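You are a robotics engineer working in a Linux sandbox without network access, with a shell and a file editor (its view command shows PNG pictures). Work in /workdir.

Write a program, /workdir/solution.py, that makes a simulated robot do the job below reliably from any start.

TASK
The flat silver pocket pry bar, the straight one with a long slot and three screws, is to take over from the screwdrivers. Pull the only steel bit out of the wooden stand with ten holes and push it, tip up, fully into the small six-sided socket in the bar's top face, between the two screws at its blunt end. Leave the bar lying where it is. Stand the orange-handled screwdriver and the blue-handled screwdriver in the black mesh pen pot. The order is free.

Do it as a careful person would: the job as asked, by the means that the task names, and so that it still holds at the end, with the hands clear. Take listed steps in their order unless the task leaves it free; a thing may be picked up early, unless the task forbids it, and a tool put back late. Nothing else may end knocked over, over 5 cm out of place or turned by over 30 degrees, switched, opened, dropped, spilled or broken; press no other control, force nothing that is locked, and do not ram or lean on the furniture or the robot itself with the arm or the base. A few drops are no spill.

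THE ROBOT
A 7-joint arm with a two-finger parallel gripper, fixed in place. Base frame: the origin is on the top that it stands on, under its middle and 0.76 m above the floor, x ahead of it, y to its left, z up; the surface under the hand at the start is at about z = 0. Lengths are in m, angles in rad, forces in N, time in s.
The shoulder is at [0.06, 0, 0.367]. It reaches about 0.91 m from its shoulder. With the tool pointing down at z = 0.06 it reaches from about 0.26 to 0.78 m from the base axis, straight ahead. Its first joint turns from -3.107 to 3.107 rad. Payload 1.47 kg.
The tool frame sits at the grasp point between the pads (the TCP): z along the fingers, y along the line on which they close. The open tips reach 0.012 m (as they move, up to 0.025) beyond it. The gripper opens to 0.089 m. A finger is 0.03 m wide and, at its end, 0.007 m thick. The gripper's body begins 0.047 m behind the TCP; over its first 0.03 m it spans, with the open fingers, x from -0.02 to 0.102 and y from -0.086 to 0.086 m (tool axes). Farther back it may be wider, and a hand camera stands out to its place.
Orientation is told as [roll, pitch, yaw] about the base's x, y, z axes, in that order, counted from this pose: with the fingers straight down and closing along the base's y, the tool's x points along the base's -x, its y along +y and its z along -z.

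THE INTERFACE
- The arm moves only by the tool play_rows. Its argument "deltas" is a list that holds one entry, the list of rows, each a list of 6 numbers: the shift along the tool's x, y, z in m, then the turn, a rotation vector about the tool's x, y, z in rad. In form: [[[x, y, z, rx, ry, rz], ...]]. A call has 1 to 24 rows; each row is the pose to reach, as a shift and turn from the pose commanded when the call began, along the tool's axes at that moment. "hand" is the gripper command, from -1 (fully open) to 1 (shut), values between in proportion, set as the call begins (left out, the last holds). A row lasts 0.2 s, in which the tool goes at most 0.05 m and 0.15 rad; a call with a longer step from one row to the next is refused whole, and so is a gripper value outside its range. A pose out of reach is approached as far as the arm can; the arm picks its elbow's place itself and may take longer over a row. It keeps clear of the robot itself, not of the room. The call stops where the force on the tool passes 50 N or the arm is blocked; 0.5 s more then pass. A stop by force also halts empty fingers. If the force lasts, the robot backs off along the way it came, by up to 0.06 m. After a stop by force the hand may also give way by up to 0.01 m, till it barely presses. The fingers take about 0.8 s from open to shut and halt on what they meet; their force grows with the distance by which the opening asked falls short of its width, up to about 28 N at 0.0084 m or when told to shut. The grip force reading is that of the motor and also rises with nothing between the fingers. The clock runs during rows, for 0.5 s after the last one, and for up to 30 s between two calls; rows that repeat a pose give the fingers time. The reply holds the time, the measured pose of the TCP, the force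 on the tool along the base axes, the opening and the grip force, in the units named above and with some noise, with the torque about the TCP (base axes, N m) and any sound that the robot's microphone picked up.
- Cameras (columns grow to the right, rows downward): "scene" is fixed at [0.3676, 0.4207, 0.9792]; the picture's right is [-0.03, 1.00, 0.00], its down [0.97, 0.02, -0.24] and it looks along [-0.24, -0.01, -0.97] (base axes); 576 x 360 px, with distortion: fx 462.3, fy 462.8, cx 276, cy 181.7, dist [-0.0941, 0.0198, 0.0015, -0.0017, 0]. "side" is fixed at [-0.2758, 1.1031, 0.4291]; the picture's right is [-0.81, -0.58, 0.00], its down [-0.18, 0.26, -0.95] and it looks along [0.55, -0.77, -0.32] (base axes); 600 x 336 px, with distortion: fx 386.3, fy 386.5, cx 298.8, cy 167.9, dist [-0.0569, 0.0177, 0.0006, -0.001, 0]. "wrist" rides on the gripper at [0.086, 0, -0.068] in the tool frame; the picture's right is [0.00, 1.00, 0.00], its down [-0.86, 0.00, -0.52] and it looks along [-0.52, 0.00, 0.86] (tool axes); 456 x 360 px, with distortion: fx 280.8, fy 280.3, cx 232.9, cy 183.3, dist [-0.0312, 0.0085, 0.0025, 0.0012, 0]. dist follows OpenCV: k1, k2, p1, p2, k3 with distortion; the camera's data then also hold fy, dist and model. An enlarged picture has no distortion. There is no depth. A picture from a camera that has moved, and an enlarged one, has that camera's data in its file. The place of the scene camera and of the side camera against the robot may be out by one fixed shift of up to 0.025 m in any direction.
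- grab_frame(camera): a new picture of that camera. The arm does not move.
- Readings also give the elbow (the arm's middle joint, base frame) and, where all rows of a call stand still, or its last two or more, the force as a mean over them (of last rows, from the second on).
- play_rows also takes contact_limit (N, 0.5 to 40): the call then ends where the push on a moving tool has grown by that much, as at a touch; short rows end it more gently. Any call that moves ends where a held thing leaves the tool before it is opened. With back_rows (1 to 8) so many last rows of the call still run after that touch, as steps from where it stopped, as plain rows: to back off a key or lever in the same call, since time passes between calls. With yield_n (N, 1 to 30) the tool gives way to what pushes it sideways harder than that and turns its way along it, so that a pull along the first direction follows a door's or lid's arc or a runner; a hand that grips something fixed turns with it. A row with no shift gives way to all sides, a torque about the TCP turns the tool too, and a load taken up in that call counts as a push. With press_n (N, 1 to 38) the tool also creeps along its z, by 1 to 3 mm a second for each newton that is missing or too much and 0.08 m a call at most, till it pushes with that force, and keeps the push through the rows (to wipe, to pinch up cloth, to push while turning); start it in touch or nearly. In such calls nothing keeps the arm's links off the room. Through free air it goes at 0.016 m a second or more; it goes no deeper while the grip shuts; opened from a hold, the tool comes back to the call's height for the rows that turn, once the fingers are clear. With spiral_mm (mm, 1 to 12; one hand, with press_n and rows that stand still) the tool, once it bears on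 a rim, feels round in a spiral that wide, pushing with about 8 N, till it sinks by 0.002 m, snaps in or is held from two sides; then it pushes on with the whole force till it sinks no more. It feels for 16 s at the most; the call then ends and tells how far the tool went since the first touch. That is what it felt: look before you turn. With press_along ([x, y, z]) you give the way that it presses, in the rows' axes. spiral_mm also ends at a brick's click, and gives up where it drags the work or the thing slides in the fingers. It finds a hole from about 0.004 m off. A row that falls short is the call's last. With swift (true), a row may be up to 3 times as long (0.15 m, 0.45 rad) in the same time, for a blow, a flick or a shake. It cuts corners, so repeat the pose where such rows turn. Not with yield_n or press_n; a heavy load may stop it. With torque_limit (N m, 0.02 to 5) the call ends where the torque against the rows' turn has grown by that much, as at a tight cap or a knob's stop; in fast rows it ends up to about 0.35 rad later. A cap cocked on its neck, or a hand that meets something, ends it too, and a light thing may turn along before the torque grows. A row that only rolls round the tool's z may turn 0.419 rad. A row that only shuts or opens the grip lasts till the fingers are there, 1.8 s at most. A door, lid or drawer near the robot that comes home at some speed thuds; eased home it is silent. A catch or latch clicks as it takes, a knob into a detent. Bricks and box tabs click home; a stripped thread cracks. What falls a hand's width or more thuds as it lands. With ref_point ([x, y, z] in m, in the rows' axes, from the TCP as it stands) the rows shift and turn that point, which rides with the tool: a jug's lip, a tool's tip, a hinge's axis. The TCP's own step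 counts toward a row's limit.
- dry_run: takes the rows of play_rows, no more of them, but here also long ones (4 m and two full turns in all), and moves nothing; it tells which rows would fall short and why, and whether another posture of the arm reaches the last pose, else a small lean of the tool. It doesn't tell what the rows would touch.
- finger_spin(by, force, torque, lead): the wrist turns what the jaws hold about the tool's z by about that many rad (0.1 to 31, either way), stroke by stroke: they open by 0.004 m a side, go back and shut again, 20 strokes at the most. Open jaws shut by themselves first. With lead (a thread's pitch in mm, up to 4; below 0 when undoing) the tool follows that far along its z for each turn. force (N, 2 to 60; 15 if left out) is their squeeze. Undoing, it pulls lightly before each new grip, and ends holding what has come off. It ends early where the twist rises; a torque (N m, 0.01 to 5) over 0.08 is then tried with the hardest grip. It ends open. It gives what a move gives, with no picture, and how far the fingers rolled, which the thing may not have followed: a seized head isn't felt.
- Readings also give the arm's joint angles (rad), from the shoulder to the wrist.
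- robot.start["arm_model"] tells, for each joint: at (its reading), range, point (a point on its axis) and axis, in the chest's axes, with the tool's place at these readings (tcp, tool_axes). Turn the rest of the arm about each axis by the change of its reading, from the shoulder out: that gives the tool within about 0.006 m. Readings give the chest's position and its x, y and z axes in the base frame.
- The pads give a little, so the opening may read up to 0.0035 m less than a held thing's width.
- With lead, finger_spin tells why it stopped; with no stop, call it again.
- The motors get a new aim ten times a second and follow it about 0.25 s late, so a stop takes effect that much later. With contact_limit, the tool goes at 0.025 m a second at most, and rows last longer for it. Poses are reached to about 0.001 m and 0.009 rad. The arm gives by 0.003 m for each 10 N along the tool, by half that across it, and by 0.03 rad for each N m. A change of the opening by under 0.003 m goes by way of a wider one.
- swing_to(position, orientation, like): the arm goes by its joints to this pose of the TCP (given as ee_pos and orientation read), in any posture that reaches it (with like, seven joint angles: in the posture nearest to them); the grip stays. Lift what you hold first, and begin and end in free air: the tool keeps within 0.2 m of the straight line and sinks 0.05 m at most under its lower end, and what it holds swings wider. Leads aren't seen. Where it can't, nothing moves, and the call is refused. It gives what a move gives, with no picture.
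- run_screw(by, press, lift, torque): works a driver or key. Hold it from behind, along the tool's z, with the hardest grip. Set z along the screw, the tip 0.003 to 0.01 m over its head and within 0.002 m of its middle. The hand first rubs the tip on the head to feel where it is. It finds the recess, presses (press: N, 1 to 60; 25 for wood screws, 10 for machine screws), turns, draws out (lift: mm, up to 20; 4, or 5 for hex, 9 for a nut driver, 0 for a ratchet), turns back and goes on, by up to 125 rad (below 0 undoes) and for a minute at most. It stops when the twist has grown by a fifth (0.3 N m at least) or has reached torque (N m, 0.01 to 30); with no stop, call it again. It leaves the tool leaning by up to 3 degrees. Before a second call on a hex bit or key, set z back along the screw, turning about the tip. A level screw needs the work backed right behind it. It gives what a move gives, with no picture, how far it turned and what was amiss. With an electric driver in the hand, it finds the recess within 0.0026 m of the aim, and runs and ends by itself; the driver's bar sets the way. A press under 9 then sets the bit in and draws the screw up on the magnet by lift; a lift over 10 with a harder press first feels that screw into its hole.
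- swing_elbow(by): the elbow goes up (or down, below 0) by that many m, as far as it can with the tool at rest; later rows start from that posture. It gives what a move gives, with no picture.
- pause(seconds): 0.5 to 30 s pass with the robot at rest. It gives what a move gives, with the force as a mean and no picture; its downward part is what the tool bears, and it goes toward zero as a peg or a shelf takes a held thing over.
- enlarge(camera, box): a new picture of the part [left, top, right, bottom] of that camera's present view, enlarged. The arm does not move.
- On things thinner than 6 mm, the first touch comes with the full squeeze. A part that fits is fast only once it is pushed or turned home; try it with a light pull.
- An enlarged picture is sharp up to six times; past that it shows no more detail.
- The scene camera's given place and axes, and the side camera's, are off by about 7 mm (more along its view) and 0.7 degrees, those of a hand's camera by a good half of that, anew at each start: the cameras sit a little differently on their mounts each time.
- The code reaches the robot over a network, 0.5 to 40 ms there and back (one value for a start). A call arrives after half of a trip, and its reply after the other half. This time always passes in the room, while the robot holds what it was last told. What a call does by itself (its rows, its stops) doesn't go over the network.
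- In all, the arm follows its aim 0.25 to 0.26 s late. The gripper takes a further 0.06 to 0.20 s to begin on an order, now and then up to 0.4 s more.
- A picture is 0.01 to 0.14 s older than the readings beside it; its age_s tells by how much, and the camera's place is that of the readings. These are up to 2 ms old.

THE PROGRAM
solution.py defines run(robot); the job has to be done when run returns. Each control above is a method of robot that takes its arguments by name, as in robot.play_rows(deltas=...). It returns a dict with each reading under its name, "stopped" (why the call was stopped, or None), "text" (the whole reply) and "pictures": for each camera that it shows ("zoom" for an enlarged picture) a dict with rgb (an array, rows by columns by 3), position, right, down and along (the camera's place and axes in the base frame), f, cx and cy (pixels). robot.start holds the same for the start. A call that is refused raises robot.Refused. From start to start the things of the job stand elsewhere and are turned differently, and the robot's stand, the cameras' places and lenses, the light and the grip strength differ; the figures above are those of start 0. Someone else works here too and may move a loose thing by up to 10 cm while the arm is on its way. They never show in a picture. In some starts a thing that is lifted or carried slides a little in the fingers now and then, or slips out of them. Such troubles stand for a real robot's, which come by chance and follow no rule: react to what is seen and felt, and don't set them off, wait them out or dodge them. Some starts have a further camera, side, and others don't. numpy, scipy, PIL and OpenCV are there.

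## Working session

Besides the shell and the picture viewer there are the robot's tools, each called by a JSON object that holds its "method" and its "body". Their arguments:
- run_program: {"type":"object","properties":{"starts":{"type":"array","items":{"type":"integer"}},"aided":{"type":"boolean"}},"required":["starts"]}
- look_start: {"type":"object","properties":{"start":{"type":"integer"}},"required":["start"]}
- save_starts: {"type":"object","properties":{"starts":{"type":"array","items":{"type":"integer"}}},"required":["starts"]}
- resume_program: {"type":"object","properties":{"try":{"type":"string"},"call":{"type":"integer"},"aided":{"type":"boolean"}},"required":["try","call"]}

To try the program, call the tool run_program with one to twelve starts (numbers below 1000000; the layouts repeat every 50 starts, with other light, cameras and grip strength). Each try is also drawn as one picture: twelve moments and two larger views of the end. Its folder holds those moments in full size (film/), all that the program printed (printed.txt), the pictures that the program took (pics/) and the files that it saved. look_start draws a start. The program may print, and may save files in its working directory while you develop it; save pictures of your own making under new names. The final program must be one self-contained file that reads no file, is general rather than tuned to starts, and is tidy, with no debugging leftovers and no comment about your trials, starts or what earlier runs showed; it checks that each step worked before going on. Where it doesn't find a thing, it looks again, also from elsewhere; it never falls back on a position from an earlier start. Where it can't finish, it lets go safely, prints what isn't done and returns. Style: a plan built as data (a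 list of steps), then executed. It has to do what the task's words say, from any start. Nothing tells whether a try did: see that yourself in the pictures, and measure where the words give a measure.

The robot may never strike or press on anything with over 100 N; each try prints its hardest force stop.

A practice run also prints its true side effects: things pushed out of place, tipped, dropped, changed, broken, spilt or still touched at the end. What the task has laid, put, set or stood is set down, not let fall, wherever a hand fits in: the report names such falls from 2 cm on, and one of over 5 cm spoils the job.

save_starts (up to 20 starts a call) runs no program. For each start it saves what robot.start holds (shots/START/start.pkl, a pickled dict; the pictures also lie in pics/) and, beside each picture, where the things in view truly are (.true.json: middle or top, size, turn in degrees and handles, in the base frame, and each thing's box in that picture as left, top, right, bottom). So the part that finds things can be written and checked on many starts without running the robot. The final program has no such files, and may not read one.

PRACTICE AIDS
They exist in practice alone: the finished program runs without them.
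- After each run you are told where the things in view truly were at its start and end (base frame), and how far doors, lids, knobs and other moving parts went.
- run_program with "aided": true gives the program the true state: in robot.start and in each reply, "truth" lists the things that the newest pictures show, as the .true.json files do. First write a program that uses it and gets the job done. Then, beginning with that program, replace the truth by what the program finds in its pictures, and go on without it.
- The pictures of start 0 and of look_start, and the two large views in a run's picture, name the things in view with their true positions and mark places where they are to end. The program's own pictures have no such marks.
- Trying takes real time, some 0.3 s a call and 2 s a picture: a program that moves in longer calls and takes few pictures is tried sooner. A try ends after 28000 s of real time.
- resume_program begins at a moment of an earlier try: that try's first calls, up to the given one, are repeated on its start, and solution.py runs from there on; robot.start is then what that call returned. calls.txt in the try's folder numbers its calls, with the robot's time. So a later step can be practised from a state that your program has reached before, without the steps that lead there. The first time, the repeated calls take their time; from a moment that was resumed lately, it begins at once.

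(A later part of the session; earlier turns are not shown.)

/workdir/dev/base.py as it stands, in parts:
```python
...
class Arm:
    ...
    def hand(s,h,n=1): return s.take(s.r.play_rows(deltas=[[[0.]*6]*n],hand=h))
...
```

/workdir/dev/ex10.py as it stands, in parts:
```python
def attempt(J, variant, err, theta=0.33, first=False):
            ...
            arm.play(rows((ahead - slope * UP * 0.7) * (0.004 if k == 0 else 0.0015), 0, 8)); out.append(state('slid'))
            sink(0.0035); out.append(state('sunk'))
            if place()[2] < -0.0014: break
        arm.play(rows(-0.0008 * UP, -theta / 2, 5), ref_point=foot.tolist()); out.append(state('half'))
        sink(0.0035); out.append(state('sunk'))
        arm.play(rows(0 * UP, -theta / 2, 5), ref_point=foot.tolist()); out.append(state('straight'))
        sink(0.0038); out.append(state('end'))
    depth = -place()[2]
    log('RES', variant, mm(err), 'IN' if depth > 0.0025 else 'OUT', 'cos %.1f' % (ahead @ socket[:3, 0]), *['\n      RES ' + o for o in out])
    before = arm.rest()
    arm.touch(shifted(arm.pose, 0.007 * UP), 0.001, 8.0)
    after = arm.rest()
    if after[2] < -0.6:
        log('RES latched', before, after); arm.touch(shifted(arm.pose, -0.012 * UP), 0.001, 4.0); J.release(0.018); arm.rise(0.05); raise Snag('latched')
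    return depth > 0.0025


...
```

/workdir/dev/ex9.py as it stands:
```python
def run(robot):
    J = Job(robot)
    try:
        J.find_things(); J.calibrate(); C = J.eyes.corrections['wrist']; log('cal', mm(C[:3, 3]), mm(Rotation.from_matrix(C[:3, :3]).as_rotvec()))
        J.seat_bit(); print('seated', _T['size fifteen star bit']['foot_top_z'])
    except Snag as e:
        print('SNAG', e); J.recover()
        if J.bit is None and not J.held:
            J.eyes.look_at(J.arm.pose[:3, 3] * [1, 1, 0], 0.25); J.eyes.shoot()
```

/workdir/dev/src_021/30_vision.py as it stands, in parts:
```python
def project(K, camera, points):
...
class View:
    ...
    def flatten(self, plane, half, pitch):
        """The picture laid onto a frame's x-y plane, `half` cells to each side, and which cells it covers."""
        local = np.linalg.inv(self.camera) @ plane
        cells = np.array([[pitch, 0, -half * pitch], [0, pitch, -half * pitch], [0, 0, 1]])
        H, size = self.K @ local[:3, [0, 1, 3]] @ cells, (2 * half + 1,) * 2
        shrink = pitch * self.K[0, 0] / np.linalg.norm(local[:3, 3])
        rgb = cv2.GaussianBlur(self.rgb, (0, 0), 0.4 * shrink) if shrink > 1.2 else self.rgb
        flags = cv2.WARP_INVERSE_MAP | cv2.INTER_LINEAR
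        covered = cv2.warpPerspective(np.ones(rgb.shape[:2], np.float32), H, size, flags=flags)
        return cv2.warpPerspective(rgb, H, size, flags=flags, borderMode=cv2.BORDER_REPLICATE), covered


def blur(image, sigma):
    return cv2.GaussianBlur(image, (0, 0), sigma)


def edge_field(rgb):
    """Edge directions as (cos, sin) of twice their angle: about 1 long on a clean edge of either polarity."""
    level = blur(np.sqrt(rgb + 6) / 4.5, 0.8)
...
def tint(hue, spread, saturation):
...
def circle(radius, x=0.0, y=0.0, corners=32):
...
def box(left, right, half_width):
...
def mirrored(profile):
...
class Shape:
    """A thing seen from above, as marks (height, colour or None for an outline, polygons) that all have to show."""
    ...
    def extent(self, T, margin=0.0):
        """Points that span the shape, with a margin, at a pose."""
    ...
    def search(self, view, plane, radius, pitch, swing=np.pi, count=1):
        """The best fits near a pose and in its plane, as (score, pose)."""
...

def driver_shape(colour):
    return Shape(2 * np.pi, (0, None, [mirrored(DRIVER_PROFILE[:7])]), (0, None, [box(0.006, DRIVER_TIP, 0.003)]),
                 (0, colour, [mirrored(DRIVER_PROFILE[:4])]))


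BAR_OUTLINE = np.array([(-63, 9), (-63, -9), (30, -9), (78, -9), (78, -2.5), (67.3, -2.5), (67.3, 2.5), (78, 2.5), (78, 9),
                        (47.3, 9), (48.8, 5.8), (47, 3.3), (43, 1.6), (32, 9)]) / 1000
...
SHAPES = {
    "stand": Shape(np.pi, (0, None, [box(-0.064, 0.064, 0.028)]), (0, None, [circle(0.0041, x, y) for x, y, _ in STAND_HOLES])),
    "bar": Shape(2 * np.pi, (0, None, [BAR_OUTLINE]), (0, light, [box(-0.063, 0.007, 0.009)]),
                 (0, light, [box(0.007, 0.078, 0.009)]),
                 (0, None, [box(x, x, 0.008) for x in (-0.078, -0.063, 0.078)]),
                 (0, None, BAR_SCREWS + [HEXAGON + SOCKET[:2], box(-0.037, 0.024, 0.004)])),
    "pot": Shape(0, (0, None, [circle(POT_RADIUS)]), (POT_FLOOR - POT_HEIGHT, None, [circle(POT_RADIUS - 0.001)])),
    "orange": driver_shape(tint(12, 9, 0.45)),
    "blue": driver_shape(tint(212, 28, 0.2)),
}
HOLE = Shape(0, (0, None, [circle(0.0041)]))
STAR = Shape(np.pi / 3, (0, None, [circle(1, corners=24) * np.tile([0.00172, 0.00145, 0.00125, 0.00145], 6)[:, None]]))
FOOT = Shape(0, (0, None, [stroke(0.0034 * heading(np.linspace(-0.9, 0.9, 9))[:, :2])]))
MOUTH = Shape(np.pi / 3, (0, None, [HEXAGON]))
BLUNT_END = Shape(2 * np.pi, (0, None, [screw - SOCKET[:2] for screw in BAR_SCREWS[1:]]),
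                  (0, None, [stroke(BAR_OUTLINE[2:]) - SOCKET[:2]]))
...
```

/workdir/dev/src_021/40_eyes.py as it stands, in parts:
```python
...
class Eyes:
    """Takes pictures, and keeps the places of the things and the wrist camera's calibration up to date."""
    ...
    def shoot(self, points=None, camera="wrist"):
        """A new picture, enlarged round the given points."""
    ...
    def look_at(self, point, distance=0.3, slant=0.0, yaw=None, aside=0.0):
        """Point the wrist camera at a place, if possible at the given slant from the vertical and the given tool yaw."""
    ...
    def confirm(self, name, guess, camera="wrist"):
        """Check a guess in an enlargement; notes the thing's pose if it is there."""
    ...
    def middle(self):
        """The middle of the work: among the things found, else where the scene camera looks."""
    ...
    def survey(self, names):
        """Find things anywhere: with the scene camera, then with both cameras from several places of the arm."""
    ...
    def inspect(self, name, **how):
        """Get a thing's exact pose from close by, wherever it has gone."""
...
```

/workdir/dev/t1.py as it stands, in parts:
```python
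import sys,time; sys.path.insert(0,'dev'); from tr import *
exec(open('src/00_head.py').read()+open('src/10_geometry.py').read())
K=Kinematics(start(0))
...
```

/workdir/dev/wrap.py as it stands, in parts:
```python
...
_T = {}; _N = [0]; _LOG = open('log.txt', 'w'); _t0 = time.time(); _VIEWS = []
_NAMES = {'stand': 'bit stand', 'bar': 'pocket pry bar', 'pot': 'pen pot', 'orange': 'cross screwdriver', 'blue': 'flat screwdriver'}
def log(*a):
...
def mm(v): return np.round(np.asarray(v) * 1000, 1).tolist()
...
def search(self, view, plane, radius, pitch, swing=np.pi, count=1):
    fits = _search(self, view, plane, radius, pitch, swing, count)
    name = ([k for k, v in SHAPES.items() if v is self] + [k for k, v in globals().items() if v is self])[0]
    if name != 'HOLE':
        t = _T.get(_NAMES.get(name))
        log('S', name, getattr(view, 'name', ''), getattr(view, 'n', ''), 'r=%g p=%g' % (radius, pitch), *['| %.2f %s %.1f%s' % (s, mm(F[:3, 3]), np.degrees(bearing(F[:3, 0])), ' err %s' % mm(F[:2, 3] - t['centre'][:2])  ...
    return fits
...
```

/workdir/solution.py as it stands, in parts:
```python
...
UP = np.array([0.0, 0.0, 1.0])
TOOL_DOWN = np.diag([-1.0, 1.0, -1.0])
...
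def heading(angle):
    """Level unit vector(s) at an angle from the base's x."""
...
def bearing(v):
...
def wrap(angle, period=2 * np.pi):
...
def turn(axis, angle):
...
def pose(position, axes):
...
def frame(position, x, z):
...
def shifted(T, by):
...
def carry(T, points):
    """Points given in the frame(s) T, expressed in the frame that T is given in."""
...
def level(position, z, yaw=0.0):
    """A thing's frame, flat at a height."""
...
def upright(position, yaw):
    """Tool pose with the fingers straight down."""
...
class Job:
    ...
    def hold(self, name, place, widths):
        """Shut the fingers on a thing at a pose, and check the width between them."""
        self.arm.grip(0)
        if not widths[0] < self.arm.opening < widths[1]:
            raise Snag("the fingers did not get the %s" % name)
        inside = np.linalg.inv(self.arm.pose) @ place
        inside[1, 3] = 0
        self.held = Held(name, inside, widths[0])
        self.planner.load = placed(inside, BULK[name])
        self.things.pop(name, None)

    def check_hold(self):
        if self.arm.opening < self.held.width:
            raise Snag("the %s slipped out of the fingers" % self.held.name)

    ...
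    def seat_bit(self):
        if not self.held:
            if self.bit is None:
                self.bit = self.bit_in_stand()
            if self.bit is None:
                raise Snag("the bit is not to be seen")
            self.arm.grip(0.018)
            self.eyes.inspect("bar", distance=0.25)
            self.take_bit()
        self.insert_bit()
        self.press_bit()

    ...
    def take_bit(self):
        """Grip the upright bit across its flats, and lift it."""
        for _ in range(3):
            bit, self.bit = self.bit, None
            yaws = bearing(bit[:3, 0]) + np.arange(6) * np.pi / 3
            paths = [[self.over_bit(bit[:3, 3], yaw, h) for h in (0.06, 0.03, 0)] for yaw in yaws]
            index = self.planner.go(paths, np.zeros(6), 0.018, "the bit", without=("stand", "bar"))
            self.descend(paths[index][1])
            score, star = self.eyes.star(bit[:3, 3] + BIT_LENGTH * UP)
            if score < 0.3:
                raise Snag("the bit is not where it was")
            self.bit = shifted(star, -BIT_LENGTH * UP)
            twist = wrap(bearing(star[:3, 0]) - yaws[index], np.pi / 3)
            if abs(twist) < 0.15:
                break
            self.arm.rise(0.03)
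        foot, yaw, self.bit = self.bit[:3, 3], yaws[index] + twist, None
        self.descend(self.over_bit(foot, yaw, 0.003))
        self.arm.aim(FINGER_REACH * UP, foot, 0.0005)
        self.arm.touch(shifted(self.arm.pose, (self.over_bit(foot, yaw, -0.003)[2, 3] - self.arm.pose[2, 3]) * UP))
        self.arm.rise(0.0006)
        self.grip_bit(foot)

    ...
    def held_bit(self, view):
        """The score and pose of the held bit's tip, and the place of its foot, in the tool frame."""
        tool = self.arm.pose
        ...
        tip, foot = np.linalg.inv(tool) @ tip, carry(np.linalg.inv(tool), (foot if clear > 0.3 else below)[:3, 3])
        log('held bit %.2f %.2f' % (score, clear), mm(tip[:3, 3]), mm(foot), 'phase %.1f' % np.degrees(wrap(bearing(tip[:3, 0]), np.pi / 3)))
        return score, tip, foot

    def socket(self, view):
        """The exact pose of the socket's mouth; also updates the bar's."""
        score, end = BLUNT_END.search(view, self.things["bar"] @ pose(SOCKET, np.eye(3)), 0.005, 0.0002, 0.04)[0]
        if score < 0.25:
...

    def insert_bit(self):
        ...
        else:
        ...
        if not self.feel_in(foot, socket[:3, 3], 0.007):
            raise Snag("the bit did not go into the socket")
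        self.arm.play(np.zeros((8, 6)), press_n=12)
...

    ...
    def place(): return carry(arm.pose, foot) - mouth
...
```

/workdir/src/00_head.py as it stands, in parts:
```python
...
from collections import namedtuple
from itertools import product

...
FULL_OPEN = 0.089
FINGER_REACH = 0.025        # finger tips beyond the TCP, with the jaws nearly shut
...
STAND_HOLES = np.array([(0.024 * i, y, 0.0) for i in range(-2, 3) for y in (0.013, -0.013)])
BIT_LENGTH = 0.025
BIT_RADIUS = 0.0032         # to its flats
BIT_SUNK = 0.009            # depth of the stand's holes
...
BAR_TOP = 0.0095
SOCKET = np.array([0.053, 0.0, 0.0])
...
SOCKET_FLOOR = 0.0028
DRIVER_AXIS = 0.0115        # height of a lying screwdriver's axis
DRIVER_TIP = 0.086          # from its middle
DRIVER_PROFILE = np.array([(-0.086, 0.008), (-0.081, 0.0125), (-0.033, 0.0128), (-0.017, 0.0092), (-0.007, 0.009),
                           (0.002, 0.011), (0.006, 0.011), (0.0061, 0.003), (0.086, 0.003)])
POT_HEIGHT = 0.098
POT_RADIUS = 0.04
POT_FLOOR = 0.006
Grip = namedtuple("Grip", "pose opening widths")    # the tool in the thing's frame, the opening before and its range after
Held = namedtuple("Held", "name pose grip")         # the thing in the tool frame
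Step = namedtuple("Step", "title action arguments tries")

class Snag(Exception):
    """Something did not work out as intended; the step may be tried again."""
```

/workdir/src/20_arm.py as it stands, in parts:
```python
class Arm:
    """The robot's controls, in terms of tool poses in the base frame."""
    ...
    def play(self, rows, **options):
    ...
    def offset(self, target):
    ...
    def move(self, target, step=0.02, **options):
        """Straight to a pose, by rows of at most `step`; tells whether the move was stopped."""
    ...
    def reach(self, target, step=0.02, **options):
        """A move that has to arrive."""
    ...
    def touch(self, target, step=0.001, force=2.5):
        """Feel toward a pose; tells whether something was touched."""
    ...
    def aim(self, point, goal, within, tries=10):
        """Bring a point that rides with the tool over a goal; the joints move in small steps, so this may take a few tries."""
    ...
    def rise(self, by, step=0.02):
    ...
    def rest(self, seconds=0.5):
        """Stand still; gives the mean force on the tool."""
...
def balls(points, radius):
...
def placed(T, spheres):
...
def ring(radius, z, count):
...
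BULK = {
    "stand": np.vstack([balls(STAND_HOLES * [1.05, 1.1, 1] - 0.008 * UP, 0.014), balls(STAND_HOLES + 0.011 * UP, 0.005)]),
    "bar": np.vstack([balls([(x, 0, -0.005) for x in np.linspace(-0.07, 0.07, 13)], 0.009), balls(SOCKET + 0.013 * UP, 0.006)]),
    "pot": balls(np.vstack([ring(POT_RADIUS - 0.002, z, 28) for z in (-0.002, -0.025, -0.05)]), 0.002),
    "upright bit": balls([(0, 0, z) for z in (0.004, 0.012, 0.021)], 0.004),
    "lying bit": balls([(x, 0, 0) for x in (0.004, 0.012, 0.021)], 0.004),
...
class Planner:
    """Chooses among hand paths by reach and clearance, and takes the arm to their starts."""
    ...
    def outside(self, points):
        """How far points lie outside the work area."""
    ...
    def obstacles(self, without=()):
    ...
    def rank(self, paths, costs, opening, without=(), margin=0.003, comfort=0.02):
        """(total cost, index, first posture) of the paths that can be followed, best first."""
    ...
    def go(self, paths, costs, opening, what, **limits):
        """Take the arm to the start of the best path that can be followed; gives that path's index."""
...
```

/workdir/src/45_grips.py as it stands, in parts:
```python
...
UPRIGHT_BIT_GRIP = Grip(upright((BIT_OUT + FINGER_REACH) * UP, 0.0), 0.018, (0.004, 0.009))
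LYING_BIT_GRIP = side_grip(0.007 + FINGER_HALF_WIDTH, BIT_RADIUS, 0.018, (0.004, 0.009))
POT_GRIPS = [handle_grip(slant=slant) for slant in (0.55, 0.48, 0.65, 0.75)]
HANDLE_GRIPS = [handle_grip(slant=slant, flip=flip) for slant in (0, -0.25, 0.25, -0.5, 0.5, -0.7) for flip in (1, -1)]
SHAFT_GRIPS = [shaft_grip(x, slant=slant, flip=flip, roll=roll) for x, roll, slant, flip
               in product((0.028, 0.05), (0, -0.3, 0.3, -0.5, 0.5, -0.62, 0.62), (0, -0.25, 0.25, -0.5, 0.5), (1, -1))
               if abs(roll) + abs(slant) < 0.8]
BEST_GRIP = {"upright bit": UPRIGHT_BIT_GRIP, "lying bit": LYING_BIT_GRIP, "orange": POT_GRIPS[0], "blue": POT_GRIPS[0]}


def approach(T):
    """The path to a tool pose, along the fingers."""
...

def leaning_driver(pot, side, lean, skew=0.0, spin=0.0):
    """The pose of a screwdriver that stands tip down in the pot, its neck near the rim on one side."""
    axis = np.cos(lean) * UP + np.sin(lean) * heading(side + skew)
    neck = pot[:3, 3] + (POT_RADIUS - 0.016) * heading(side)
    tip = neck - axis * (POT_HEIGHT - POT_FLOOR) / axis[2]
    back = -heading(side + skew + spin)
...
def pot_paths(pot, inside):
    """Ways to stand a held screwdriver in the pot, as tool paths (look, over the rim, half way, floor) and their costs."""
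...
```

```bash
cd /workdir; python - <<'E'
def sub(f,a,b):
    s=open(f).read(); assert s.count(a)>=1,(f,a); open(f,'w').write(s.replace(a,b,1))
sub('src/00_head.py','Step = namedtuple("Step", "title action arguments tries")','Step = namedtuple("Step", "title actions check subject")')
sub('src/00_head.py','Held = namedtuple("Held", "name pose grip")         # the thing in the tool frame','Held = namedtuple("Held", "name pose grip")         # with the thing\'s pose in the tool frame')
sub('src/20_arm.py','''"stand": np.vstack([balls(STAND_HOLES * [1.05, 1.1, 1] - 0.008 * UP, 0.014), balls(STAND_HOLES + 0.011 * UP, 0.005)]),''',
 '''"stand": balls([(x, y, -0.008) for x in np.linspace(-0.057, 0.057, 13) for y in np.linspace(-0.021, 0.021, 4)], 0.009),''')
f='src/30_vision.py'
sub(f,'''        return cv2.warpPerspective(rgb, H, size, flags=flags, borderMode=cv2.BORDER_REPLICATE), covered
''','''        return cv2.warpPerspective(rgb, H, size, flags=flags, borderMode=cv2.BORDER_REPLICATE), covered

    def stands_out(self, colour, points, radius):
        """How much more of a colour there is within a radius of each point than farther out."""
        size = self.K[0, 0] * radius / np.linalg.norm(points - self.camera[:3, 3], axis=-1).mean()
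        share = colour(self.rgb).astype(np.float32)
        cells = np.clip(project(self.K, self.camera, points), 0, self.size - 1).astype(int)
        return (blur(share, 0.5 * size) - blur(share, 3 * size))[cells[..., 1], cells[..., 0]]
''')
sub(f,'''def driver_shape(colour):
    return Shape(2 * np.pi, (0, None, [mirrored(DRIVER_PROFILE[:7])]), (0, None, [box(0.006, DRIVER_TIP, 0.003)]),
                 (0, colour, [mirrored(DRIVER_PROFILE[:4])]))


''','''COLOURS = {"orange": tint(12, 9, 0.45), "blue": tint(212, 28, 0.2)}
HANDLES = {name: Shape(2 * np.pi, (0, None, [mirrored(DRIVER_PROFILE[:7])]), (0, colour, [mirrored(DRIVER_PROFILE[:4])]))
           for name, colour in COLOURS.items()}
SHAFT = Shape(2 * np.pi, (0, None, [box(0.006, DRIVER_TIP, 0.003)]))
RIM = Shape(0, (0, None, [circle(POT_RADIUS)]))
''')
sub(f,'''    "pot": Shape(0, (0, None, [circle(POT_RADIUS)]), (POT_FLOOR''','''    "pot": Shape(0, *RIM.marks, (POT_FLOOR''')
sub(f,'''    "orange": driver_shape(tint(12, 9, 0.45)),
    "blue": driver_shape(tint(212, 28, 0.2)),
''','''    **{name: Shape(2 * np.pi, *handle.marks, *SHAFT.marks) for name, handle in HANDLES.items()},
''')
sub(f,'HOLE = Shape(','''BIT_PROFILE = np.array([(0, 3.5), (12.5, 3.5), (13, 3.1), (16, 3.1), (19, 1.6), (25, 1.6)]) / 1000
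LYING_BIT = Shape(2 * np.pi, (0, None, [mirrored(BIT_PROFILE)]))
HOLE = Shape(''')
f='src/40_eyes.py'
s=open(f).read()
s+='''
    def shows(self, shape, place, least):
        """Whether a new picture shows a shape where it is expected."""
        self.arm.rest()
        score, fit = shape.search(self.shoot(shape.extent(place, 0.012)), place, 0.006, 0.0007, 0.04)[0]
        return score > least and np.linalg.norm(fit[:3, 3] - place[:3, 3]) < 0.006

    def socket(self, view):
        """The exact pose of the socket's mouth, if the view shows it; also updates the bar's."""
        score, end = BLUNT_END.search(view, self.things["bar"] @ pose(SOCKET, np.eye(3)), 0.007, 0.00025, 0.08)[0]
        if score < 0.25:
            return None
        score, mouth = MOUTH.search(view, end, 0.0006, 0.00012, 0.0)[0]
        socket = pose((mouth if score > 0.4 else end)[:3, 3], end[:3, :3])
        self.things["bar"] = socket @ pose(-SOCKET, np.eye(3))
        return socket

    def in_pot(self, name):
        """Whether a screwdriver stands in the pot, as seen from two sides; notes its pose if so."""
        pot = self.inspect("pot")
        options = product(np.arange(36) * np.pi / 18, (0.15, 0.3, 0.45, 0.6), (0, -0.5, 0.5), (0.028, 0.018))
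        drivers = np.array([leaning_driver(pot, side, lean, skew, neck=neck) for side, lean, skew, neck in options])
        handles = carry(drivers, np.outer(np.linspace(-0.078, -0.022, 8), [1, 0, 0]))
        yaw, scores = bearing(-self.arm.pose[:3, 0]), []
        for side in (-1, 1):
            self.look_at(pot[:3, 3] + 0.03 * UP, 0.26, 0.42, yaw + side * 1.2)
            scores.append(self.shoot(handles.reshape(-1, 3)).stands_out(COLOURS[name], handles, 0.012).mean(1))
        best = np.sum(scores, 0).argmax()
        log('in pot', name, np.round(np.array(scores)[:, best], 2), mm(drivers[best][:3, 3]), np.round(drivers[best][:3, 0], 2), _T.get(_NAMES[name]))  # dev
        if min(score[best] for score in scores) < 0.15:
            return False
        self.things[name] = drivers[best]
        return True
'''
open(f,'w').write(s)
f='src/45_grips.py'
sub(f,'def leaning_driver(pot, side, lean, skew=0.0, spin=0.0):','def leaning_driver(pot, side, lean, skew=0.0, spin=0.0, neck=0.024):')
sub(f,'''    neck = pot[:3, 3] + (POT_RADIUS - 0.016) * heading(side)
    tip = neck - axis''','''    tip = pot[:3, 3] + neck * heading(side) - axis''')
E
git init -q 2>/dev/null; mv src/45_grips.py src/25_grips.py
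cat > src/45_hand.py <<'E'


class Hand:
    """Picks things up, keeps track of what is held, and puts it down again."""

    def __init__(self, arm, planner, eyes):
        self.arm, self.planner, self.eyes, self.things = arm, planner, eyes, planner.things
        self.held = None

    def note(self, held):
        self.held = held
        self.planner.load = placed(held.pose, BULK[held.name]) if held else np.zeros((0, 4))

    def hold(self, name, grip):
        """Shut the fingers on a thing, and check the width between them."""
        self.arm.grip(0)
        if not grip.widths[0] < self.arm.opening < grip.widths[1]:
            raise Snag("the fingers did not get the %s" % name)
        inside = np.linalg.inv(self.arm.pose) @ self.things.pop(name)
        inside[1, 3] = 0
        self.note(Held(name, inside, grip))
        self.eyes.lifted.add(name)

    def lost(self):
        return self.arm.opening < self.held.grip.widths[0]

    def check(self):
        if self.lost():
            raise Snag("the %s slipped out of the fingers" % self.held.name)

    def release(self):
        """Let go, and draw the fingers back."""
        self.things[self.held.name] = self.arm.pose @ self.held.pose
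        self.arm.grip(self.held.grip.opening)
        self.note(None)
        self.arm.move(approach(self.arm.pose)[0], 0.008)

    def descend(self, target):
        """Go through what should be free air."""
        self.arm.touch(target, 0.008, 4.0)
        if np.linalg.norm(self.arm.offset(target)[:3]) > 0.003:
            raise Snag("the way is not free")

    def ways_to(self, name, grips):
        """The arguments for planning a grip on a thing; earlier grips are preferred."""
        paths = [approach(self.things[name] @ grip.pose) for grip in grips]
        return dict(paths=paths, costs=np.linspace(0, 0.6, len(grips)), opening=grips[0].opening, without=(name,))

    def can_take(self, name, grips):
        return bool(self.planner.rank(**self.ways_to(name, grips)))

    def take(self, name, grips, part):
        """Pick up a lying thing; `part` is the shape of what lies between the fingers."""
        self.arm.grip(grips[0].opening)
        grip = grips[self.planner.go(what="the %s" % name, **self.ways_to(name, grips))]
        if not self.eyes.shows(part, self.things[name], 0.2):
            raise Snag("the %s is not where it was" % name)
        self.descend(self.things[name] @ grip.pose)
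        self.hold(name, grip)
        self.arm.rise(0.045, 0.005)
        self.check()

    def free_spots(self, name, height):
        """Poses in the work area at which a thing lies clear of the others, and their costs."""
        here = carry(self.arm.pose, self.held.pose[:3, 3])
        grid = self.eyes.middle()[:2] + np.array(list(product(np.arange(-0.24, 0.25, 0.03), repeat=2)))
        spots = np.array([level(xy, height, yaw) for xy in grid[self.planner.outside(grid) < 0] for yaw in np.arange(12) * np.pi / 6])
        centres, others = carry(spots, BULK[name][:, :3]), self.planner.obstacles()
        gaps = np.min([(cdist(centres[:, i, :2], others[:, :2]) - others[:, 3]).min(1) - radius
                       for i, radius in enumerate(BULK[name][:, 3])], 0)
        gaps = np.minimum(gaps, 0.02 - self.planner.outside(centres).max(1))
        costs = 30 * np.maximum(0.04 - gaps, 0) + np.linalg.norm(spots[:, :3, 3] - here, axis=1)
        best = [i for i in np.argsort(costs)[:700] if gaps[i] > 0.01]
        return spots[best], costs[best]

    def set_down(self, places, costs, **limits):
        """Set the held thing down at the best of several poses, feeling for the ground."""
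        paths = [[shifted(T @ np.linalg.inv(self.held.pose), height * UP) for height in (0.045, 0.02, 0)] for T in places]
        index = self.planner.go(paths, costs, self.held.grip.opening, "a place for the %s" % self.held.name, **limits)
        self.check()
        self.arm.touch(shifted(paths[index][-1], -0.006 * UP), 0.0015)
        self.check()
        name = self.held.name
        self.release()
        self.things[name] = places[index]
        self.eyes.lifted.discard(name)

    def put_down(self):
        """Put the held thing on a free spot of the table, placed well for its next grip."""
        grip, height = RESTING[self.held.name]
        spots, costs = self.free_spots(self.held.name, height)
        self.planner.load = np.zeros((0, 4))
        handy = self.planner.rank([approach(spot @ grip.pose) for spot in spots], costs, grip.opening)
        self.note(self.held)
        self.set_down([spots[i] for _, i, _ in handy], [cost for cost, _, _ in handy])

    def recover(self):
        """After a snag: get clear of the table with nothing in the hand."""
        self.arm.rest()
        if self.held and not self.lost():
            lowest = (carry(self.arm.pose, self.planner.load[:, :3])[:, 2] - self.planner.load[:, 3]).min()
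            self.arm.rise(max(0.0, (POT_HEIGHT + 0.02 if self.held.name in COLOURS else 0.045) - lowest), 0.008)
            try:
                self.put_down()
            except Snag:
                if not self.lost():
                    self.arm.touch(shifted(self.arm.pose, -0.3 * UP), 0.003)
                    self.release()
        self.note(None)
        if self.arm.pose[2, 3] < 0.2:
            self.arm.grip(min(self.arm.opening + 0.012, FULL_OPEN))
            self.arm.move(approach(self.arm.pose)[1], 0.008)
            self.arm.rise(0.05)
E
cat > src/50_job.py <<'E'


class Job:
    """The actions and checks that the plan is made of."""

    def __init__(self, robot):
        self.arm, self.things = Arm(robot), {}
        self.planner = Planner(self.arm, self.things)
        self.eyes = Eyes(self.arm, self.planner)
        self.hand = Hand(self.arm, self.planner, self.eyes)
        self.calibrated = False
        self.placed = set()     # things that were let go of at their goals

    # ---- getting ready

    def find_things(self):
        try:
            self.eyes.survey([name for name in SHAPES if name not in self.things and name not in self.eyes.lifted])
        finally:
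            self.mark_area()

    def mark_area(self):
        """The table between the things of the job is taken to be free of clutter."""
        if self.things and not self.eyes.lifted:
            ends = np.vstack([SHAPES[name].extent(T, 0.015) for name, T in self.things.items() if name in SHAPES])
            self.planner.area = ConvexHull(ends[:, :2]).equations

    def things_found(self):
        return all(name in self.things or name in self.eyes.lifted for name in SHAPES)

    def calibrate(self):
        self.eyes.calibrate()
        self.mark_area()
        self.calibrated = True

    def camera_calibrated(self):
        return self.calibrated

    # ---- the bit

    def find_bit(self):
        if "upright bit" in self.things or self.find_bit_in_stand():
            return
        raise Snag("the bit is not to be seen")

    def find_bit_in_stand(self):
        self.eyes.inspect("stand", distance=0.19, slant=0.42)
        _, clear, holes = self.eyes.holes()
        for hole in holes[np.argsort(clear)[:2]]:
            score, star = self.eyes.star(hole + (BIT_LENGTH - BIT_SUNK) * UP, 0.0015)
            if score > 0.35:
                self.things["upright bit"] = shifted(star, -BIT_LENGTH * UP)
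                return True
        return False

    def take_bit(self):
        """Grip the upright bit across its flats, and lift it."""
        self.arm.grip(UPRIGHT_BIT_GRIP.opening)
        self.eyes.inspect("bar", distance=0.25)
        for _ in range(3):
            bit = self.things.pop("upright bit")
            paths = [approach(bit @ level([0, 0], 0, k * np.pi / 3) @ UPRIGHT_BIT_GRIP.pose) for k in range(6)]
            index = self.planner.go(paths, np.zeros(6), UPRIGHT_BIT_GRIP.opening, "the bit", without=("stand", "bar"))
            self.hand.descend(paths[index][1])
            score, star = self.eyes.star(carry(bit, BIT_LENGTH * UP))
            if score < 0.3:
                raise Snag("the bit is not where it was")
            yaw = bearing(-self.arm.pose[:3, 0])
            twist = wrap(bearing(star[:3, 0]) - yaw, np.pi / 3)
            self.things["upright bit"] = bit = level(star[:3, 3], bit[2, 3], yaw + twist)
            if abs(twist) < 0.15:
                break
            self.arm.rise(0.03)
        target = bit @ UPRIGHT_BIT_GRIP.pose
        self.hand.descend(shifted(target, 0.003 * UP))
        self.arm.aim(FINGER_REACH * UP, bit[:3, 3], 0.0005)
        if self.arm.touch(shifted(self.arm.pose, (target[2, 3] - 0.001 - self.arm.pose[2, 3]) * UP)):
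            self.arm.rise(0.0006)
        self.hand.hold("upright bit", UPRIGHT_BIT_GRIP)
        self.arm.rest()
        tip, _ = self.held_bit(self.eyes.shoot(carry(self.arm.pose @ self.hand.held.pose, ring(0.015, BIT_LENGTH, 4))))
        if tip is not None:
            self.hand.note(self.hand.held._replace(pose=frame(tip[:3, 3] + BIT_LENGTH * UP, [-1, 0, 0], -UP)))
        self.arm.rise(0.012, 0.003)
        self.arm.rise(0.045 - carry(self.arm.pose, self.hand.held.pose[:3, 3])[2], 0.008)
        self.hand.check()

    def held_bit(self, view):
        """The pose of the held bit's tip, if it is seen, and the place of its foot, in the tool frame."""
        tool = self.arm.pose
        score, tip = STAR.search(view, tool @ self.hand.held.pose @ level([0, 0], BIT_LENGTH), 0.0025, 0.0001)[0]
        below = tool @ pose(carry(np.linalg.inv(tool), tip[:3, 3]) + BIT_LENGTH * UP, np.diag([1.0, -1, -1]))
        clear, foot = FOOT.search(view, below, 0.0012, 0.0001)[0]
        tip, foot = np.linalg.inv(tool) @ tip, carry(np.linalg.inv(tool), (foot if clear > 0.3 else below)[:3, 3])
        log('held bit %.2f %.2f' % (score, clear), mm(tip[:3, 3]), mm(foot), 'phase %.1f' % np.degrees(wrap(bearing(tip[:3, 0]), np.pi / 3)))  # dev
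        return tip if score > 0.25 else None, foot

    def go_to_socket(self):
        """Carry the bit over the socket; gives the way, in the bar's frame, in which it is to slide into it."""
        bar, foot = self.things["bar"], self.hand.held.pose[:3, 3]
        mouth, paths, costs, ways = carry(bar, SOCKET), [], [], []
        for (way, cost), side in product(SLIDE_WAYS, (-1, 1)):
            ahead = bar[:3, :3] @ heading(way)
            yaw = bearing(ahead) + side * np.pi / 2
            paths.append([bit_pose(mouth + height * UP, foot, yaw, ahead, tilt)
                          for height, tilt in ((0.036, 0), (0.018, 0), (0.005, ENTRY_TILT), (SOCKET_FLOOR - BAR_TOP, 0))])
            costs.append(cost)
            ways.append(heading(way))
        return ways[self.planner.go(paths, costs, self.arm.opening, "the socket", without=("bar",))]

    def sight_socket(self, way):
        """Hold the bit just over the socket and look at both; gives the socket's pose, the bit's foot and the tool's yaw for it."""
        bar, inside = self.things["bar"], self.hand.held.pose
        yaw = bearing(-self.arm.pose[:3, 0])
        yaw += wrap(bearing(bar[:3, :3] @ way) + np.pi / 2 - yaw, np.pi)
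        self.hand.descend(bit_pose(carry(bar, SOCKET) + 0.018 * UP, inside[:3, 3], yaw))
        self.arm.rest()
        self.hand.check()
        view = self.eyes.shoot(np.vstack([carry(bar, SOCKET + ring(0.02, 0, 8)), carry(self.arm.pose @ inside, ring(0.005, BIT_LENGTH, 4))]))
        tip, foot = self.held_bit(view)
        if tip is None or np.linalg.norm((tip[:3, 3] - inside[:3, 3])[:2]) > 0.0012:
            raise Snag("the bit has shifted in the fingers")
        socket = self.eyes.socket(view)
        if socket is None:
            return None, foot, yaw
        twist = wrap(bearing((self.arm.pose @ tip)[:3, 0]) - bearing(-self.arm.pose[:3, 0]), np.pi / 3)
        yaw += wrap(bearing(socket[:3, :3] @ way) + np.pi / 2 - yaw, np.pi)
        return socket, foot, yaw - (twist if abs(twist) > 0.08 else 0)

    def insert_bit(self):
        way, home = self.go_to_socket(), None
        for _ in range(5):
            self.hand.check()
            socket, foot, yaw = self.sight_socket(way)
            if socket is None:
                self.arm.rise(0.03)
                self.eyes.inspect("bar", distance=0.22)
                way, home = self.go_to_socket(), None
                continue
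            home = socket[:3, 3] if home is None else home
            if self.slide_in(socket[:3, 3], socket[:3, :3] @ way, foot, yaw, home):
                self.hand.release()
                del self.things["upright bit"]
                self.placed.add("bit")
                return
            self.arm.rise(0.008, 0.002)
        raise Snag("the bit did not go into the socket")

    def slide_in(self, mouth, ahead, foot, yaw, home):
        """Slide the tilted bit along the bar till its foot's edge drops into the socket, right it and push it home."""
        side, start = np.cross(UP, ahead), mouth - 0.0028 * ahead

        def depth():
            return mouth[2] - carry(self.arm.pose, foot)[2]

        def glide(shift, rotation, force, rows=12):
            R = self.arm.pose[:3, :3]
            self.arm.play([np.r_[shift @ R, rotation @ R] * (i + 1) / rows for i in range(rows)],
                          press_n=force, press_along=(-UP @ R).tolist(), ref_point=foot.tolist())
            log('RES glide', mm(np.array([ahead, side, UP]) @ (carry(self.arm.pose, foot) - mouth)), np.round(rotation, 2), force)  # dev
            self.hand.check()

        self.arm.reach(bit_pose(start + 0.008 * UP, foot, yaw, ahead, ENTRY_TILT), 0.005)
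        self.arm.reach(bit_pose(start + 0.003 * UP, foot, yaw, ahead, ENTRY_TILT), 0.003)
        self.arm.aim(foot, start, 0.0005, 5)
        self.arm.touch(shifted(self.arm.pose, -0.004 * UP), 0.0005, 1.5)
        log('RES touch', mm(np.array([ahead, side, UP]) @ (carry(self.arm.pose, foot) - mouth)), 'cos %.1f' % (ahead @ self.things['bar'][:3, 0]))  # dev
        glide(0.0045 * ahead, 0 * side, 1, 24)
        for _ in range(2):
            if depth() < 0.0005:
                glide(0.0015 * ahead, 0 * side, 1)
        for _ in range(3):
            glide(0.0006 * ahead, -ENTRY_TILT / 3 * side, 2)
        for twist in (0.06, -0.12, 0.06):
            if 0.0005 < depth() < 0.004:
                glide(0 * ahead, twist * UP, 4, 8)
        if depth() < 0.0015:
            return False
        glide(0 * ahead, 0 * side, 12, 8)
        if depth() < 0.005:
            return False
        self.arm.play(np.zeros((4, 6)), press_n=1)
        glide((home - carry(self.arm.pose, foot)) * [1, 1, 0], 0 * side, 1)
        return True

    def bit_seated(self):
        """Whether the bit's tip stands over the socket, as low as it does when the bit is fully in."""
        if "bit" not in self.placed:
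            return False
        self.arm.grip(0.03)
        bar = self.eyes.inspect("bar", distance=0.22)
        paths = [[upright(carry(bar, SOCKET) + 0.07 * UP, bearing(bar[:3, 0]) + side * np.pi / 2 + skew)]
                 for skew in (0, -0.6, 0.6) for side in (-1, 1)]
        self.planner.go(paths, [0, 0, 1, 1, 1, 1], self.arm.opening, "the socket")
        self.arm.rest()
        view = self.eyes.shoot(carry(bar, SOCKET + np.vstack([ring(0.022, 0, 8), ring(0.006, BIT_LENGTH, 4)])))
        socket = self.eyes.socket(view)
        if socket is not None:
            tip = level(socket[:3, 3], SOCKET_FLOOR + BIT_LENGTH)
            score, star = STAR.search(view, tip, 0.004, 0.00012)[0]
            log('RES seated %.2f' % score, mm((star - tip)[:3, 3] @ self.arm.pose[:3, :3]), _T.get('size fifteen star bit', {}).get('foot_top_z'))  # dev
            if score > 0.3 and np.linalg.norm((star - tip)[:3, 3]) < 0.0012:
                return True
        self.placed.discard("bit")
        return False

    # ---- the screwdrivers

    def take_driver(self, name):
        """Pick a screwdriver up by its handle, after turning it on the table if it lies badly for that."""
        self.eyes.lifted.discard(name)
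        self.eyes.inspect("pot")
        self.eyes.inspect(name, distance=0.27)
        if not self.hand.can_take(name, POT_GRIPS):
            if self.hand.can_take(name, HANDLE_GRIPS):
                self.hand.take(name, HANDLE_GRIPS, HANDLES[name])
            else:
                self.hand.take(name, SHAFT_GRIPS, SHAFT)
            self.hand.put_down()
            self.eyes.inspect(name, distance=0.27)
        self.hand.take(name, POT_GRIPS, HANDLES[name])

    def stand_driver(self, name):
        """Lower the held screwdriver into the pot, tip first, till it stands on the floor."""
        for _ in range(3):
            pot = self.things["pot"]
            paths, costs = pot_paths(pot, self.hand.held.pose)
            look, entry, _, end = paths[self.planner.go(paths, costs, self.hand.held.grip.opening, "the pot", margin=0.001, comfort=0.006)]
            self.arm.rest()
            self.hand.check()
            if self.eyes.confirm("pot", pot) and np.linalg.norm((self.things["pot"] - pot)[:3, 3]) < 0.006:
                break
            self.eyes.inspect("pot", aside=0.35)
            self.things.update({other: shifted(self.things[other], (self.things["pot"] - pot)[:3, 3]) for other in self.placed & set(COLOURS)})
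        else:
            raise Snag("the pot is not to be seen clearly")
        self.arm.reach(entry, 0.015)
        self.hand.check()
        self.arm.touch(shifted(end, 0.012 * UP), 0.005, 3.0)
        if self.arm.pose[2, 3] > end[2, 3] + 0.03:
            raise Snag("the %s screwdriver met something on its way into the pot" % name)
        self.arm.touch(shifted(self.arm.pose, (end[2, 3] - 0.012 - self.arm.pose[2, 3]) * UP), 0.001, 2.0)
        log('RES floor', mm(self.arm.pose[:3, 3] - end[:3, 3]), 'elev %.0f' % np.degrees(np.arcsin(-end[2, 2])))  # dev
        self.hand.check()
        if not self.eyes.shows(RIM, pot, 0.0):
            log('RES rim not shown')  # dev
        self.hand.release()
        self.placed.add(name)

    def driver_stands(self, name):
        if name in self.placed and not self.eyes.in_pot(name):
            self.placed.discard(name)
            self.things.pop(name, None)
        return name in self.placed

    def withdraw(self):
        """Take the hand well clear of the work."""
        self.arm.rise(max(0.0, 0.26 - self.arm.pose[2, 3]))
E
cat > src/55_plan.py <<'E'


PLAN = [
    Step("find the things", [Job.find_things], Job.things_found, ()),
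    Step("calibrate the wrist camera", [Job.calibrate], Job.camera_calibrated, ()),
    Step("seat the bit in the pry bar's socket", [Job.find_bit, Job.take_bit, Job.insert_bit], Job.bit_seated, ()),
    Step("stand the orange screwdriver in the pot", [Job.take_driver, Job.stand_driver], Job.driver_stands, ("orange",)),
    Step("stand the blue screwdriver in the pot", [Job.take_driver, Job.stand_driver], Job.driver_stands, ("blue",)),
]
TRIES = 2
ROUNDS = 1


def execute(job, step, actions):
    """Run actions and then the step's check; after a snag the hand is emptied and drawn clear."""
    snags = (Snag, job.arm.robot.Refused)
    try:
        for action in actions:
            action(job, *step.subject)
        return step.check(job, *step.subject)
    except snags as snag:
        print("%s: %s" % (step.title, snag))
        with suppress(*snags):
            job.hand.recover()
        return False


def run(robot):
    job, undone = Job(robot), PLAN
    for _ in range(ROUNDS):
        for step in undone:
            any(execute(job, step, step.actions) for _ in range(TRIES))
        undone = [step for step in PLAN if not execute(job, step, [])]
        if not undone:
            break
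    job.withdraw()
    for step in undone:
        print("Not done: %s" % step.title)
E
python - <<'E'
def sub(f,a,b):
    s=open(f).read(); assert s.count(a)>=1,(f,a); open(f,'w').write(s.replace(a,b,1))
sub('/workdir/src/00_head.py','from itertools','from contextlib import suppress\nfrom itertools')
f='/workdir/src/25_grips.py'
sub(f,'''BEST_GRIP = {"upright bit": UPRIGHT_BIT_GRIP, "lying bit": LYING_BIT_GRIP, "orange": POT_GRIPS[0], "blue": POT_GRIPS[0]}
''','''RESTING = {     # the best grip on a thing, and the height of its frame, when it rests on the table
    "upright bit": (UPRIGHT_BIT_GRIP, 0.0),
    "lying bit": (LYING_BIT_GRIP, BIT_RADIUS),
    "orange": (POT_GRIPS[0], DRIVER_AXIS),
    "blue": (POT_GRIPS[0], DRIVER_AXIS),
}
ENTRY_TILT = 0.3
SLIDE_WAYS = [(0.0, 0.0), (np.pi / 3, 0.8), (-np.pi / 3, 0.8), (2 * np.pi / 3, 1.2), (-2 * np.pi / 3, 1.2)]    # with their costs
''')
sub(f,'''def leaning_driver''','''def bit_pose(place, foot, yaw, ahead=UP, tilt=0.0):
    """The tool pose that has the held bit's foot, a point in the tool frame, at a place and its tip tilted ahead."""
    R = turn(np.cross(UP, ahead), tilt) @ turn(UP, yaw) @ TOOL_DOWN
    return pose(place - R @ foot, R)


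def leaning_driver''')
f='/workdir/dev/wrap.py'
sub(f,"name = ([k for k, v in SHAPES.items() if v is self] +","name = ([k for k, v in SHAPES.items() if v is self] + ['H' + k for k, v in HANDLES.items() if v is self] +")
E
cat > dev/b.sh <<'E'
#!/bin/bash
# dev build: b.sh [extra files]; final build: b.sh final
cd /workdir
if [ "$1" = final ]; then cat src/[0-5]*.py | grep -v '# dev$' > solution.py; else cat src/[0-5]*.py "$@" dev/wrap.py > solution.py; fi
python -c "import ast;ast.parse(open('solution.py').read())" && wc -l solution.py
E
chmod +x dev/b.sh; rm -rf .git; dev/b.sh
```

```text
1283 solution.py
```

{"method": "run_program", "body": {"starts": [1,8,7,11], "aided": true}}

```text
start 1: the program ran to its end; ended at 369 s after 289 calls; force stops 0; side effects: none; picture: runs/022_start1/film.png
truly, at the start (base frame, m): pry bar side socket top [0.338, 0.553, 0.003], turned -92.0 degrees; cross screwdriver middle [0.172, 0.51, 0.011], turned 168.0 degrees; pen pot middle [0.387, 0.319, 0.049], turned -141.0 degrees; flat screwdriver middle [0.456, 0.481, 0.011], turned 78.0 degrees; threadlocker cap middle [0.535, 0.17, 0.067], turned -80.0 degrees; threadlocker stick middle [0.535, 0.17, 0.034], turned -80.0 degrees; bit stand middle [0.216, 0.35, 0.01], turned -90.0 degrees; cross bit middle [0.335, 0.476, 0.006], turned -92.0 degrees
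truly, at the end (base frame, m): size fifteen star bit middle [0.338, 0.551, 0.015], turned -16.0 degrees; pry bar side socket top [0.338, 0.551, 0.003], turned -89.0 degrees; cross screwdriver middle [0.198, 0.499, 0.011], turned -149.0 degrees; pen pot middle [0.388, 0.32, 0.049], turned -141.0 degrees; flat screwdriver middle [0.431, 0.5, 0.011], turned 109.0 degrees; socket-end screw middle [0.338, 0.56, 0.007], turned -89.0 degrees; notch screw middle [0.339, 0.535, 0.007], turned -89.0 degrees; pry bar cover plate middle [0.339, 0.511, 0.008], turned -89.0 degrees; flat bit middle [0.339, 0.51, 0.006], turned -89.0 degrees; pocket pry bar middle [0.339, 0.499, 0.004], turned -89.0 degrees; cross bit middle [0.339, 0.475, 0.006], turned -89.0 degrees; tip-end screw middle [0.34, 0.45, 0.007], turned -89.0 degrees; bit stand middle [0.216, 0.35, 0.01], turned -90.0 degrees; bunch of keys middle [0.626, 0.54, 0.003], turned -60.0 degrees; wristwatch middle [0.606, 0.36, 0.005], turned -93.0 degrees; wallet middle [0.656, 0.67, 0.009], turned -83.0 degrees
seat the bit in the pry bar's socket: the bit has shifted in the fingers
stand the orange screwdriver in the pot: the pot is not to be seen clearly
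stand the orange screwdriver in the pot: the pot is not to be seen clearly
stand the blue screwdriver in the pot: the way is not free
stand the blue screwdriver in the pot: the blue slipped out of the fingers
Not done: stand the orange screwdriver in the pot
Not done: stand the blue screwdriver in the pot
real 347s, 74 pictures

start 8: the program ran to its end; ended at 405 s after 286 calls; force stops 0; side effects: none; picture: runs/022_start8/film.png
truly, at the start (base frame, m): size fifteen star bit middle [0.023, 0.35, 0.023], turned 0.0 degrees; pry bar side socket top [0.159, 0.553, 0.003], turned -92.0 degrees; cross screwdriver middle [0.199, 0.66, 0.011], turned 146.0 degrees; pen pot middle [0.244, 0.256, 0.049], turned -81.0 degrees; flat screwdriver middle [0.294, 0.452, 0.011], turned -128.0 degrees; bit stand middle [0.036, 0.35, 0.01], turned -90.0 degrees; cross bit middle [0.156, 0.476, 0.006], turned -92.0 degrees; pocket pry bar middle [0.157, 0.5, 0.004], turned -92.0 degrees; pry bar cover plate middle [0.158, 0.512, 0.008], turned -92.0 degrees; flat bit middle [0.158, 0.511, 0.006], turned -92.0 degrees
truly, at the end (base frame, m): size fifteen star bit middle [0.159, 0.554, 0.015], turned -22.0 degrees; pry bar side socket top [0.159, 0.554, 0.003], turned -93.0 degrees; cross screwdriver middle [0.25, 0.617, 0.011], turned -37.0 degrees; pen pot middle [0.244, 0.256, 0.049], turned -81.0 degrees; flat screwdriver middle [0.277, 0.43, 0.011], turned -70.0 degrees; tip-end screw middle [0.154, 0.452, 0.007], turned -93.0 degrees; cross bit middle [0.155, 0.477, 0.006], turned -93.0 degrees; pry bar cover plate middle [0.157, 0.513, 0.008], turned -93.0 degrees; pocket pry bar middle [0.157, 0.501, 0.004], turned -93.0 degrees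; flat bit middle [0.157, 0.512, 0.006], turned -93.0 degrees; notch screw middle [0.159, 0.537, 0.007], turned -93.0 degrees; socket-end screw middle [0.16, 0.562, 0.007], turned -93.0 degrees; bit stand middle [0.035, 0.35, 0.01], turned -90.0 degrees; wristwatch middle [0.426, 0.36, 0.005], turned -93.0 degrees; bunch of keys middle [0.446, 0.54, 0.003], turned -60.0 degrees; torch middle [0.516, 0.37, 0.022], turned -86.0 degrees
stand the orange screwdriver in the pot: the pot is not to be seen clearly
stand the orange screwdriver in the pot: the orange slipped out of the fingers
stand the blue screwdriver in the pot: the pot is not to be seen clearly
stand the blue screwdriver in the pot: the blue slipped out of the fingers
Not done: seat the bit in the pry bar's socket
Not done: stand the orange screwdriver in the pot
Not done: stand the blue screwdriver in the pot
real 394s, 86 pictures

start 7: the program ran to its end; ended at 319 s after 268 calls; force stops 0; side effects: none; picture: runs/022_start7/film.png
truly, at the start (base frame, m): size fifteen star bit middle [0.011, 0.4, 0.023], turned 0.0 degrees; pry bar side socket top [0.147, 0.603, 0.003], turned -92.0 degrees; cross screwdriver middle [0.048, 0.65, 0.011], turned 0.0 degrees; pen pot middle [0.242, 0.312, 0.049], turned -9.0 degrees; flat screwdriver middle [0.266, 0.687, 0.011], turned 109.0 degrees; tip-end screw middle [0.143, 0.501, 0.007], turned -92.0 degrees; cross bit middle [0.144, 0.526, 0.006], turned -92.0 degrees; pry bar cover plate middle [0.146, 0.562, 0.008], turned -92.0 degrees; pocket pry bar middle [0.145, 0.55, 0.004], turned -92.0 degrees; flat bit middle [0.146, 0.561, 0.006], turned -92.0 degrees; notch screw middle [0.147, 0.586, 0.007], turned -92.0 degrees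; socket-end screw middle [0.147, 0.611, 0.007], turned -92.0 degrees; wristwatch middle [0.414, 0.41, 0.005], turned -93.0 degrees; bit stand middle [0.024, 0.4, 0.01], turned -90.0 degrees; bunch of keys middle [0.434, 0.59, 0.003], turned -60.0 degrees; torch middle [0.504, 0.42, 0.022], turned -86.0 degrees
truly, at the end (base frame, m): size fifteen star bit middle [-0.025, 0.409, 0.003], turned 73.0 degrees; pry bar side socket top [0.147, 0.603, 0.003], turned -92.0 degrees; cross screwdriver middle [0.199, 0.419, 0.011], turned -178.0 degrees; pen pot middle [0.242, 0.312, 0.049], turned -9.0 degrees; flat screwdriver middle [0.138, 0.667, 0.011], turned 28.0 degrees; socket-end screw middle [0.147, 0.611, 0.007], turned -92.0 degrees; notch screw middle [0.147, 0.586, 0.007], turned -92.0 degrees; pry bar cover plate middle [0.146, 0.562, 0.008], turned -92.0 degrees; flat bit middle [0.146, 0.561, 0.006], turned -92.0 degrees; pocket pry bar middle [0.145, 0.55, 0.004], turned -92.0 degrees; cross bit middle [0.144, 0.526, 0.006], turned -92.0 degrees; tip-end screw middle [0.143, 0.501, 0.007], turned -92.0 degrees; bit stand middle [0.024, 0.4, 0.01], turned -90.0 degrees
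truly, parts that move: calliper slide slides from 0 (shut) to 100 (open) mm: -0 at the start, -0 to -0 on the way, -0 at the end
seat the bit in the pry bar's socket: the upright bit slipped out of the fingers
seat the bit in the pry bar's socket: the bit is not to be seen
stand the orange screwdriver in the pot: the pot is not to be seen clearly
stand the orange screwdriver in the pot: the pot is not to be seen clearly
stand the blue screwdriver in the pot: the pot is not to be seen clearly
stand the blue screwdriver in the pot: the fingers did not get the blue
Not done: seat the bit in the pry bar's socket
Not done: stand the orange screwdriver in the pot
Not done: stand the blue screwdriver in the pot
real 327s, 77 pictures

start 11: the program ran to its end; ended at 421 s after 297 calls; force stops 0; side effects: none; picture: runs/022_start11/film.png
truly, at the start (base frame, m): size fifteen star bit middle [0.008, 0.45, 0.023], turned 0.0 degrees; pry bar side socket top [0.143, 0.653, 0.003], turned -92.0 degrees; cross screwdriver middle [0.144, 0.764, 0.011], turned 170.0 degrees; pen pot middle [0.145, 0.31, 0.049], turned 101.0 degrees; flat screwdriver middle [0.3, 0.651, 0.011], turned -137.0 degrees; bit stand middle [0.021, 0.45, 0.01], turned -90.0 degrees; cross bit middle [0.14, 0.576, 0.006], turned -92.0 degrees; pocket pry bar middle [0.141, 0.6, 0.004], turned -92.0 degrees; pry bar cover plate middle [0.142, 0.612, 0.008], turned -92.0 degrees; flat bit middle [0.142, 0.611, 0.006], turned -92.0 degrees
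truly, at the end (base frame, m): size fifteen star bit middle [0.076, 0.58, 0.003], turned 7.0 degrees; pry bar side socket top [0.143, 0.653, 0.003], turned -92.0 degrees; cross screwdriver middle [0.184, 0.471, 0.011], turned -149.0 degrees; pen pot middle [0.145, 0.31, 0.049], turned 101.0 degrees; flat screwdriver middle [0.272, 0.701, 0.011], turned 0.0 degrees; socket-end screw middle [0.143, 0.661, 0.007], turned -92.0 degrees; notch screw middle [0.143, 0.636, 0.007], turned -92.0 degrees; pry bar cover plate middle [0.142, 0.612, 0.008], turned -92.0 degrees; flat bit middle [0.142, 0.611, 0.006], turned -92.0 degrees; pocket pry bar middle [0.141, 0.6, 0.004], turned -92.0 degrees; cross bit middle [0.14, 0.576, 0.006], turned -92.0 degrees; tip-end screw middle [0.139, 0.551, 0.007], turned -92.0 degrees; bunch of keys middle [0.431, 0.64, 0.003], turned -60.0 degrees; bit stand middle [0.021, 0.45, 0.01], turned -90.0 degrees; steel parts dish middle [0.161, 1.005, 0.021], turned -90.0 degrees; wallet middle [0.461, 0.77, 0.009], turned -83.0 degrees
truly, parts that move: calliper slide slides from 0 (shut) to 100 (open) mm: -0 at the start, -0 to -0 on the way, -0 at the end
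seat the bit in the pry bar's socket: a swing was stopped: the held thing left the tool; the commanded pose is now the measured one
seat the bit in the pry bar's socket: the bit is not to be seen
stand the orange screwdriver in the pot: the pot is not to be seen clearly
stand the orange screwdriver in the pot: the pot is not to be seen clearly
stand the blue screwdriver in the pot: a swing was stopped: the held thing left the tool; the commanded pose is now the measured one
stand the blue screwdriver in the pot: the pot is not to be seen clearly
Not done: seat the bit in the pry bar's socket
Not done: stand the orange screwdriver in the pot
Not done: stand the blue screwdriver in the pot
real 377s, 82 pictures
```

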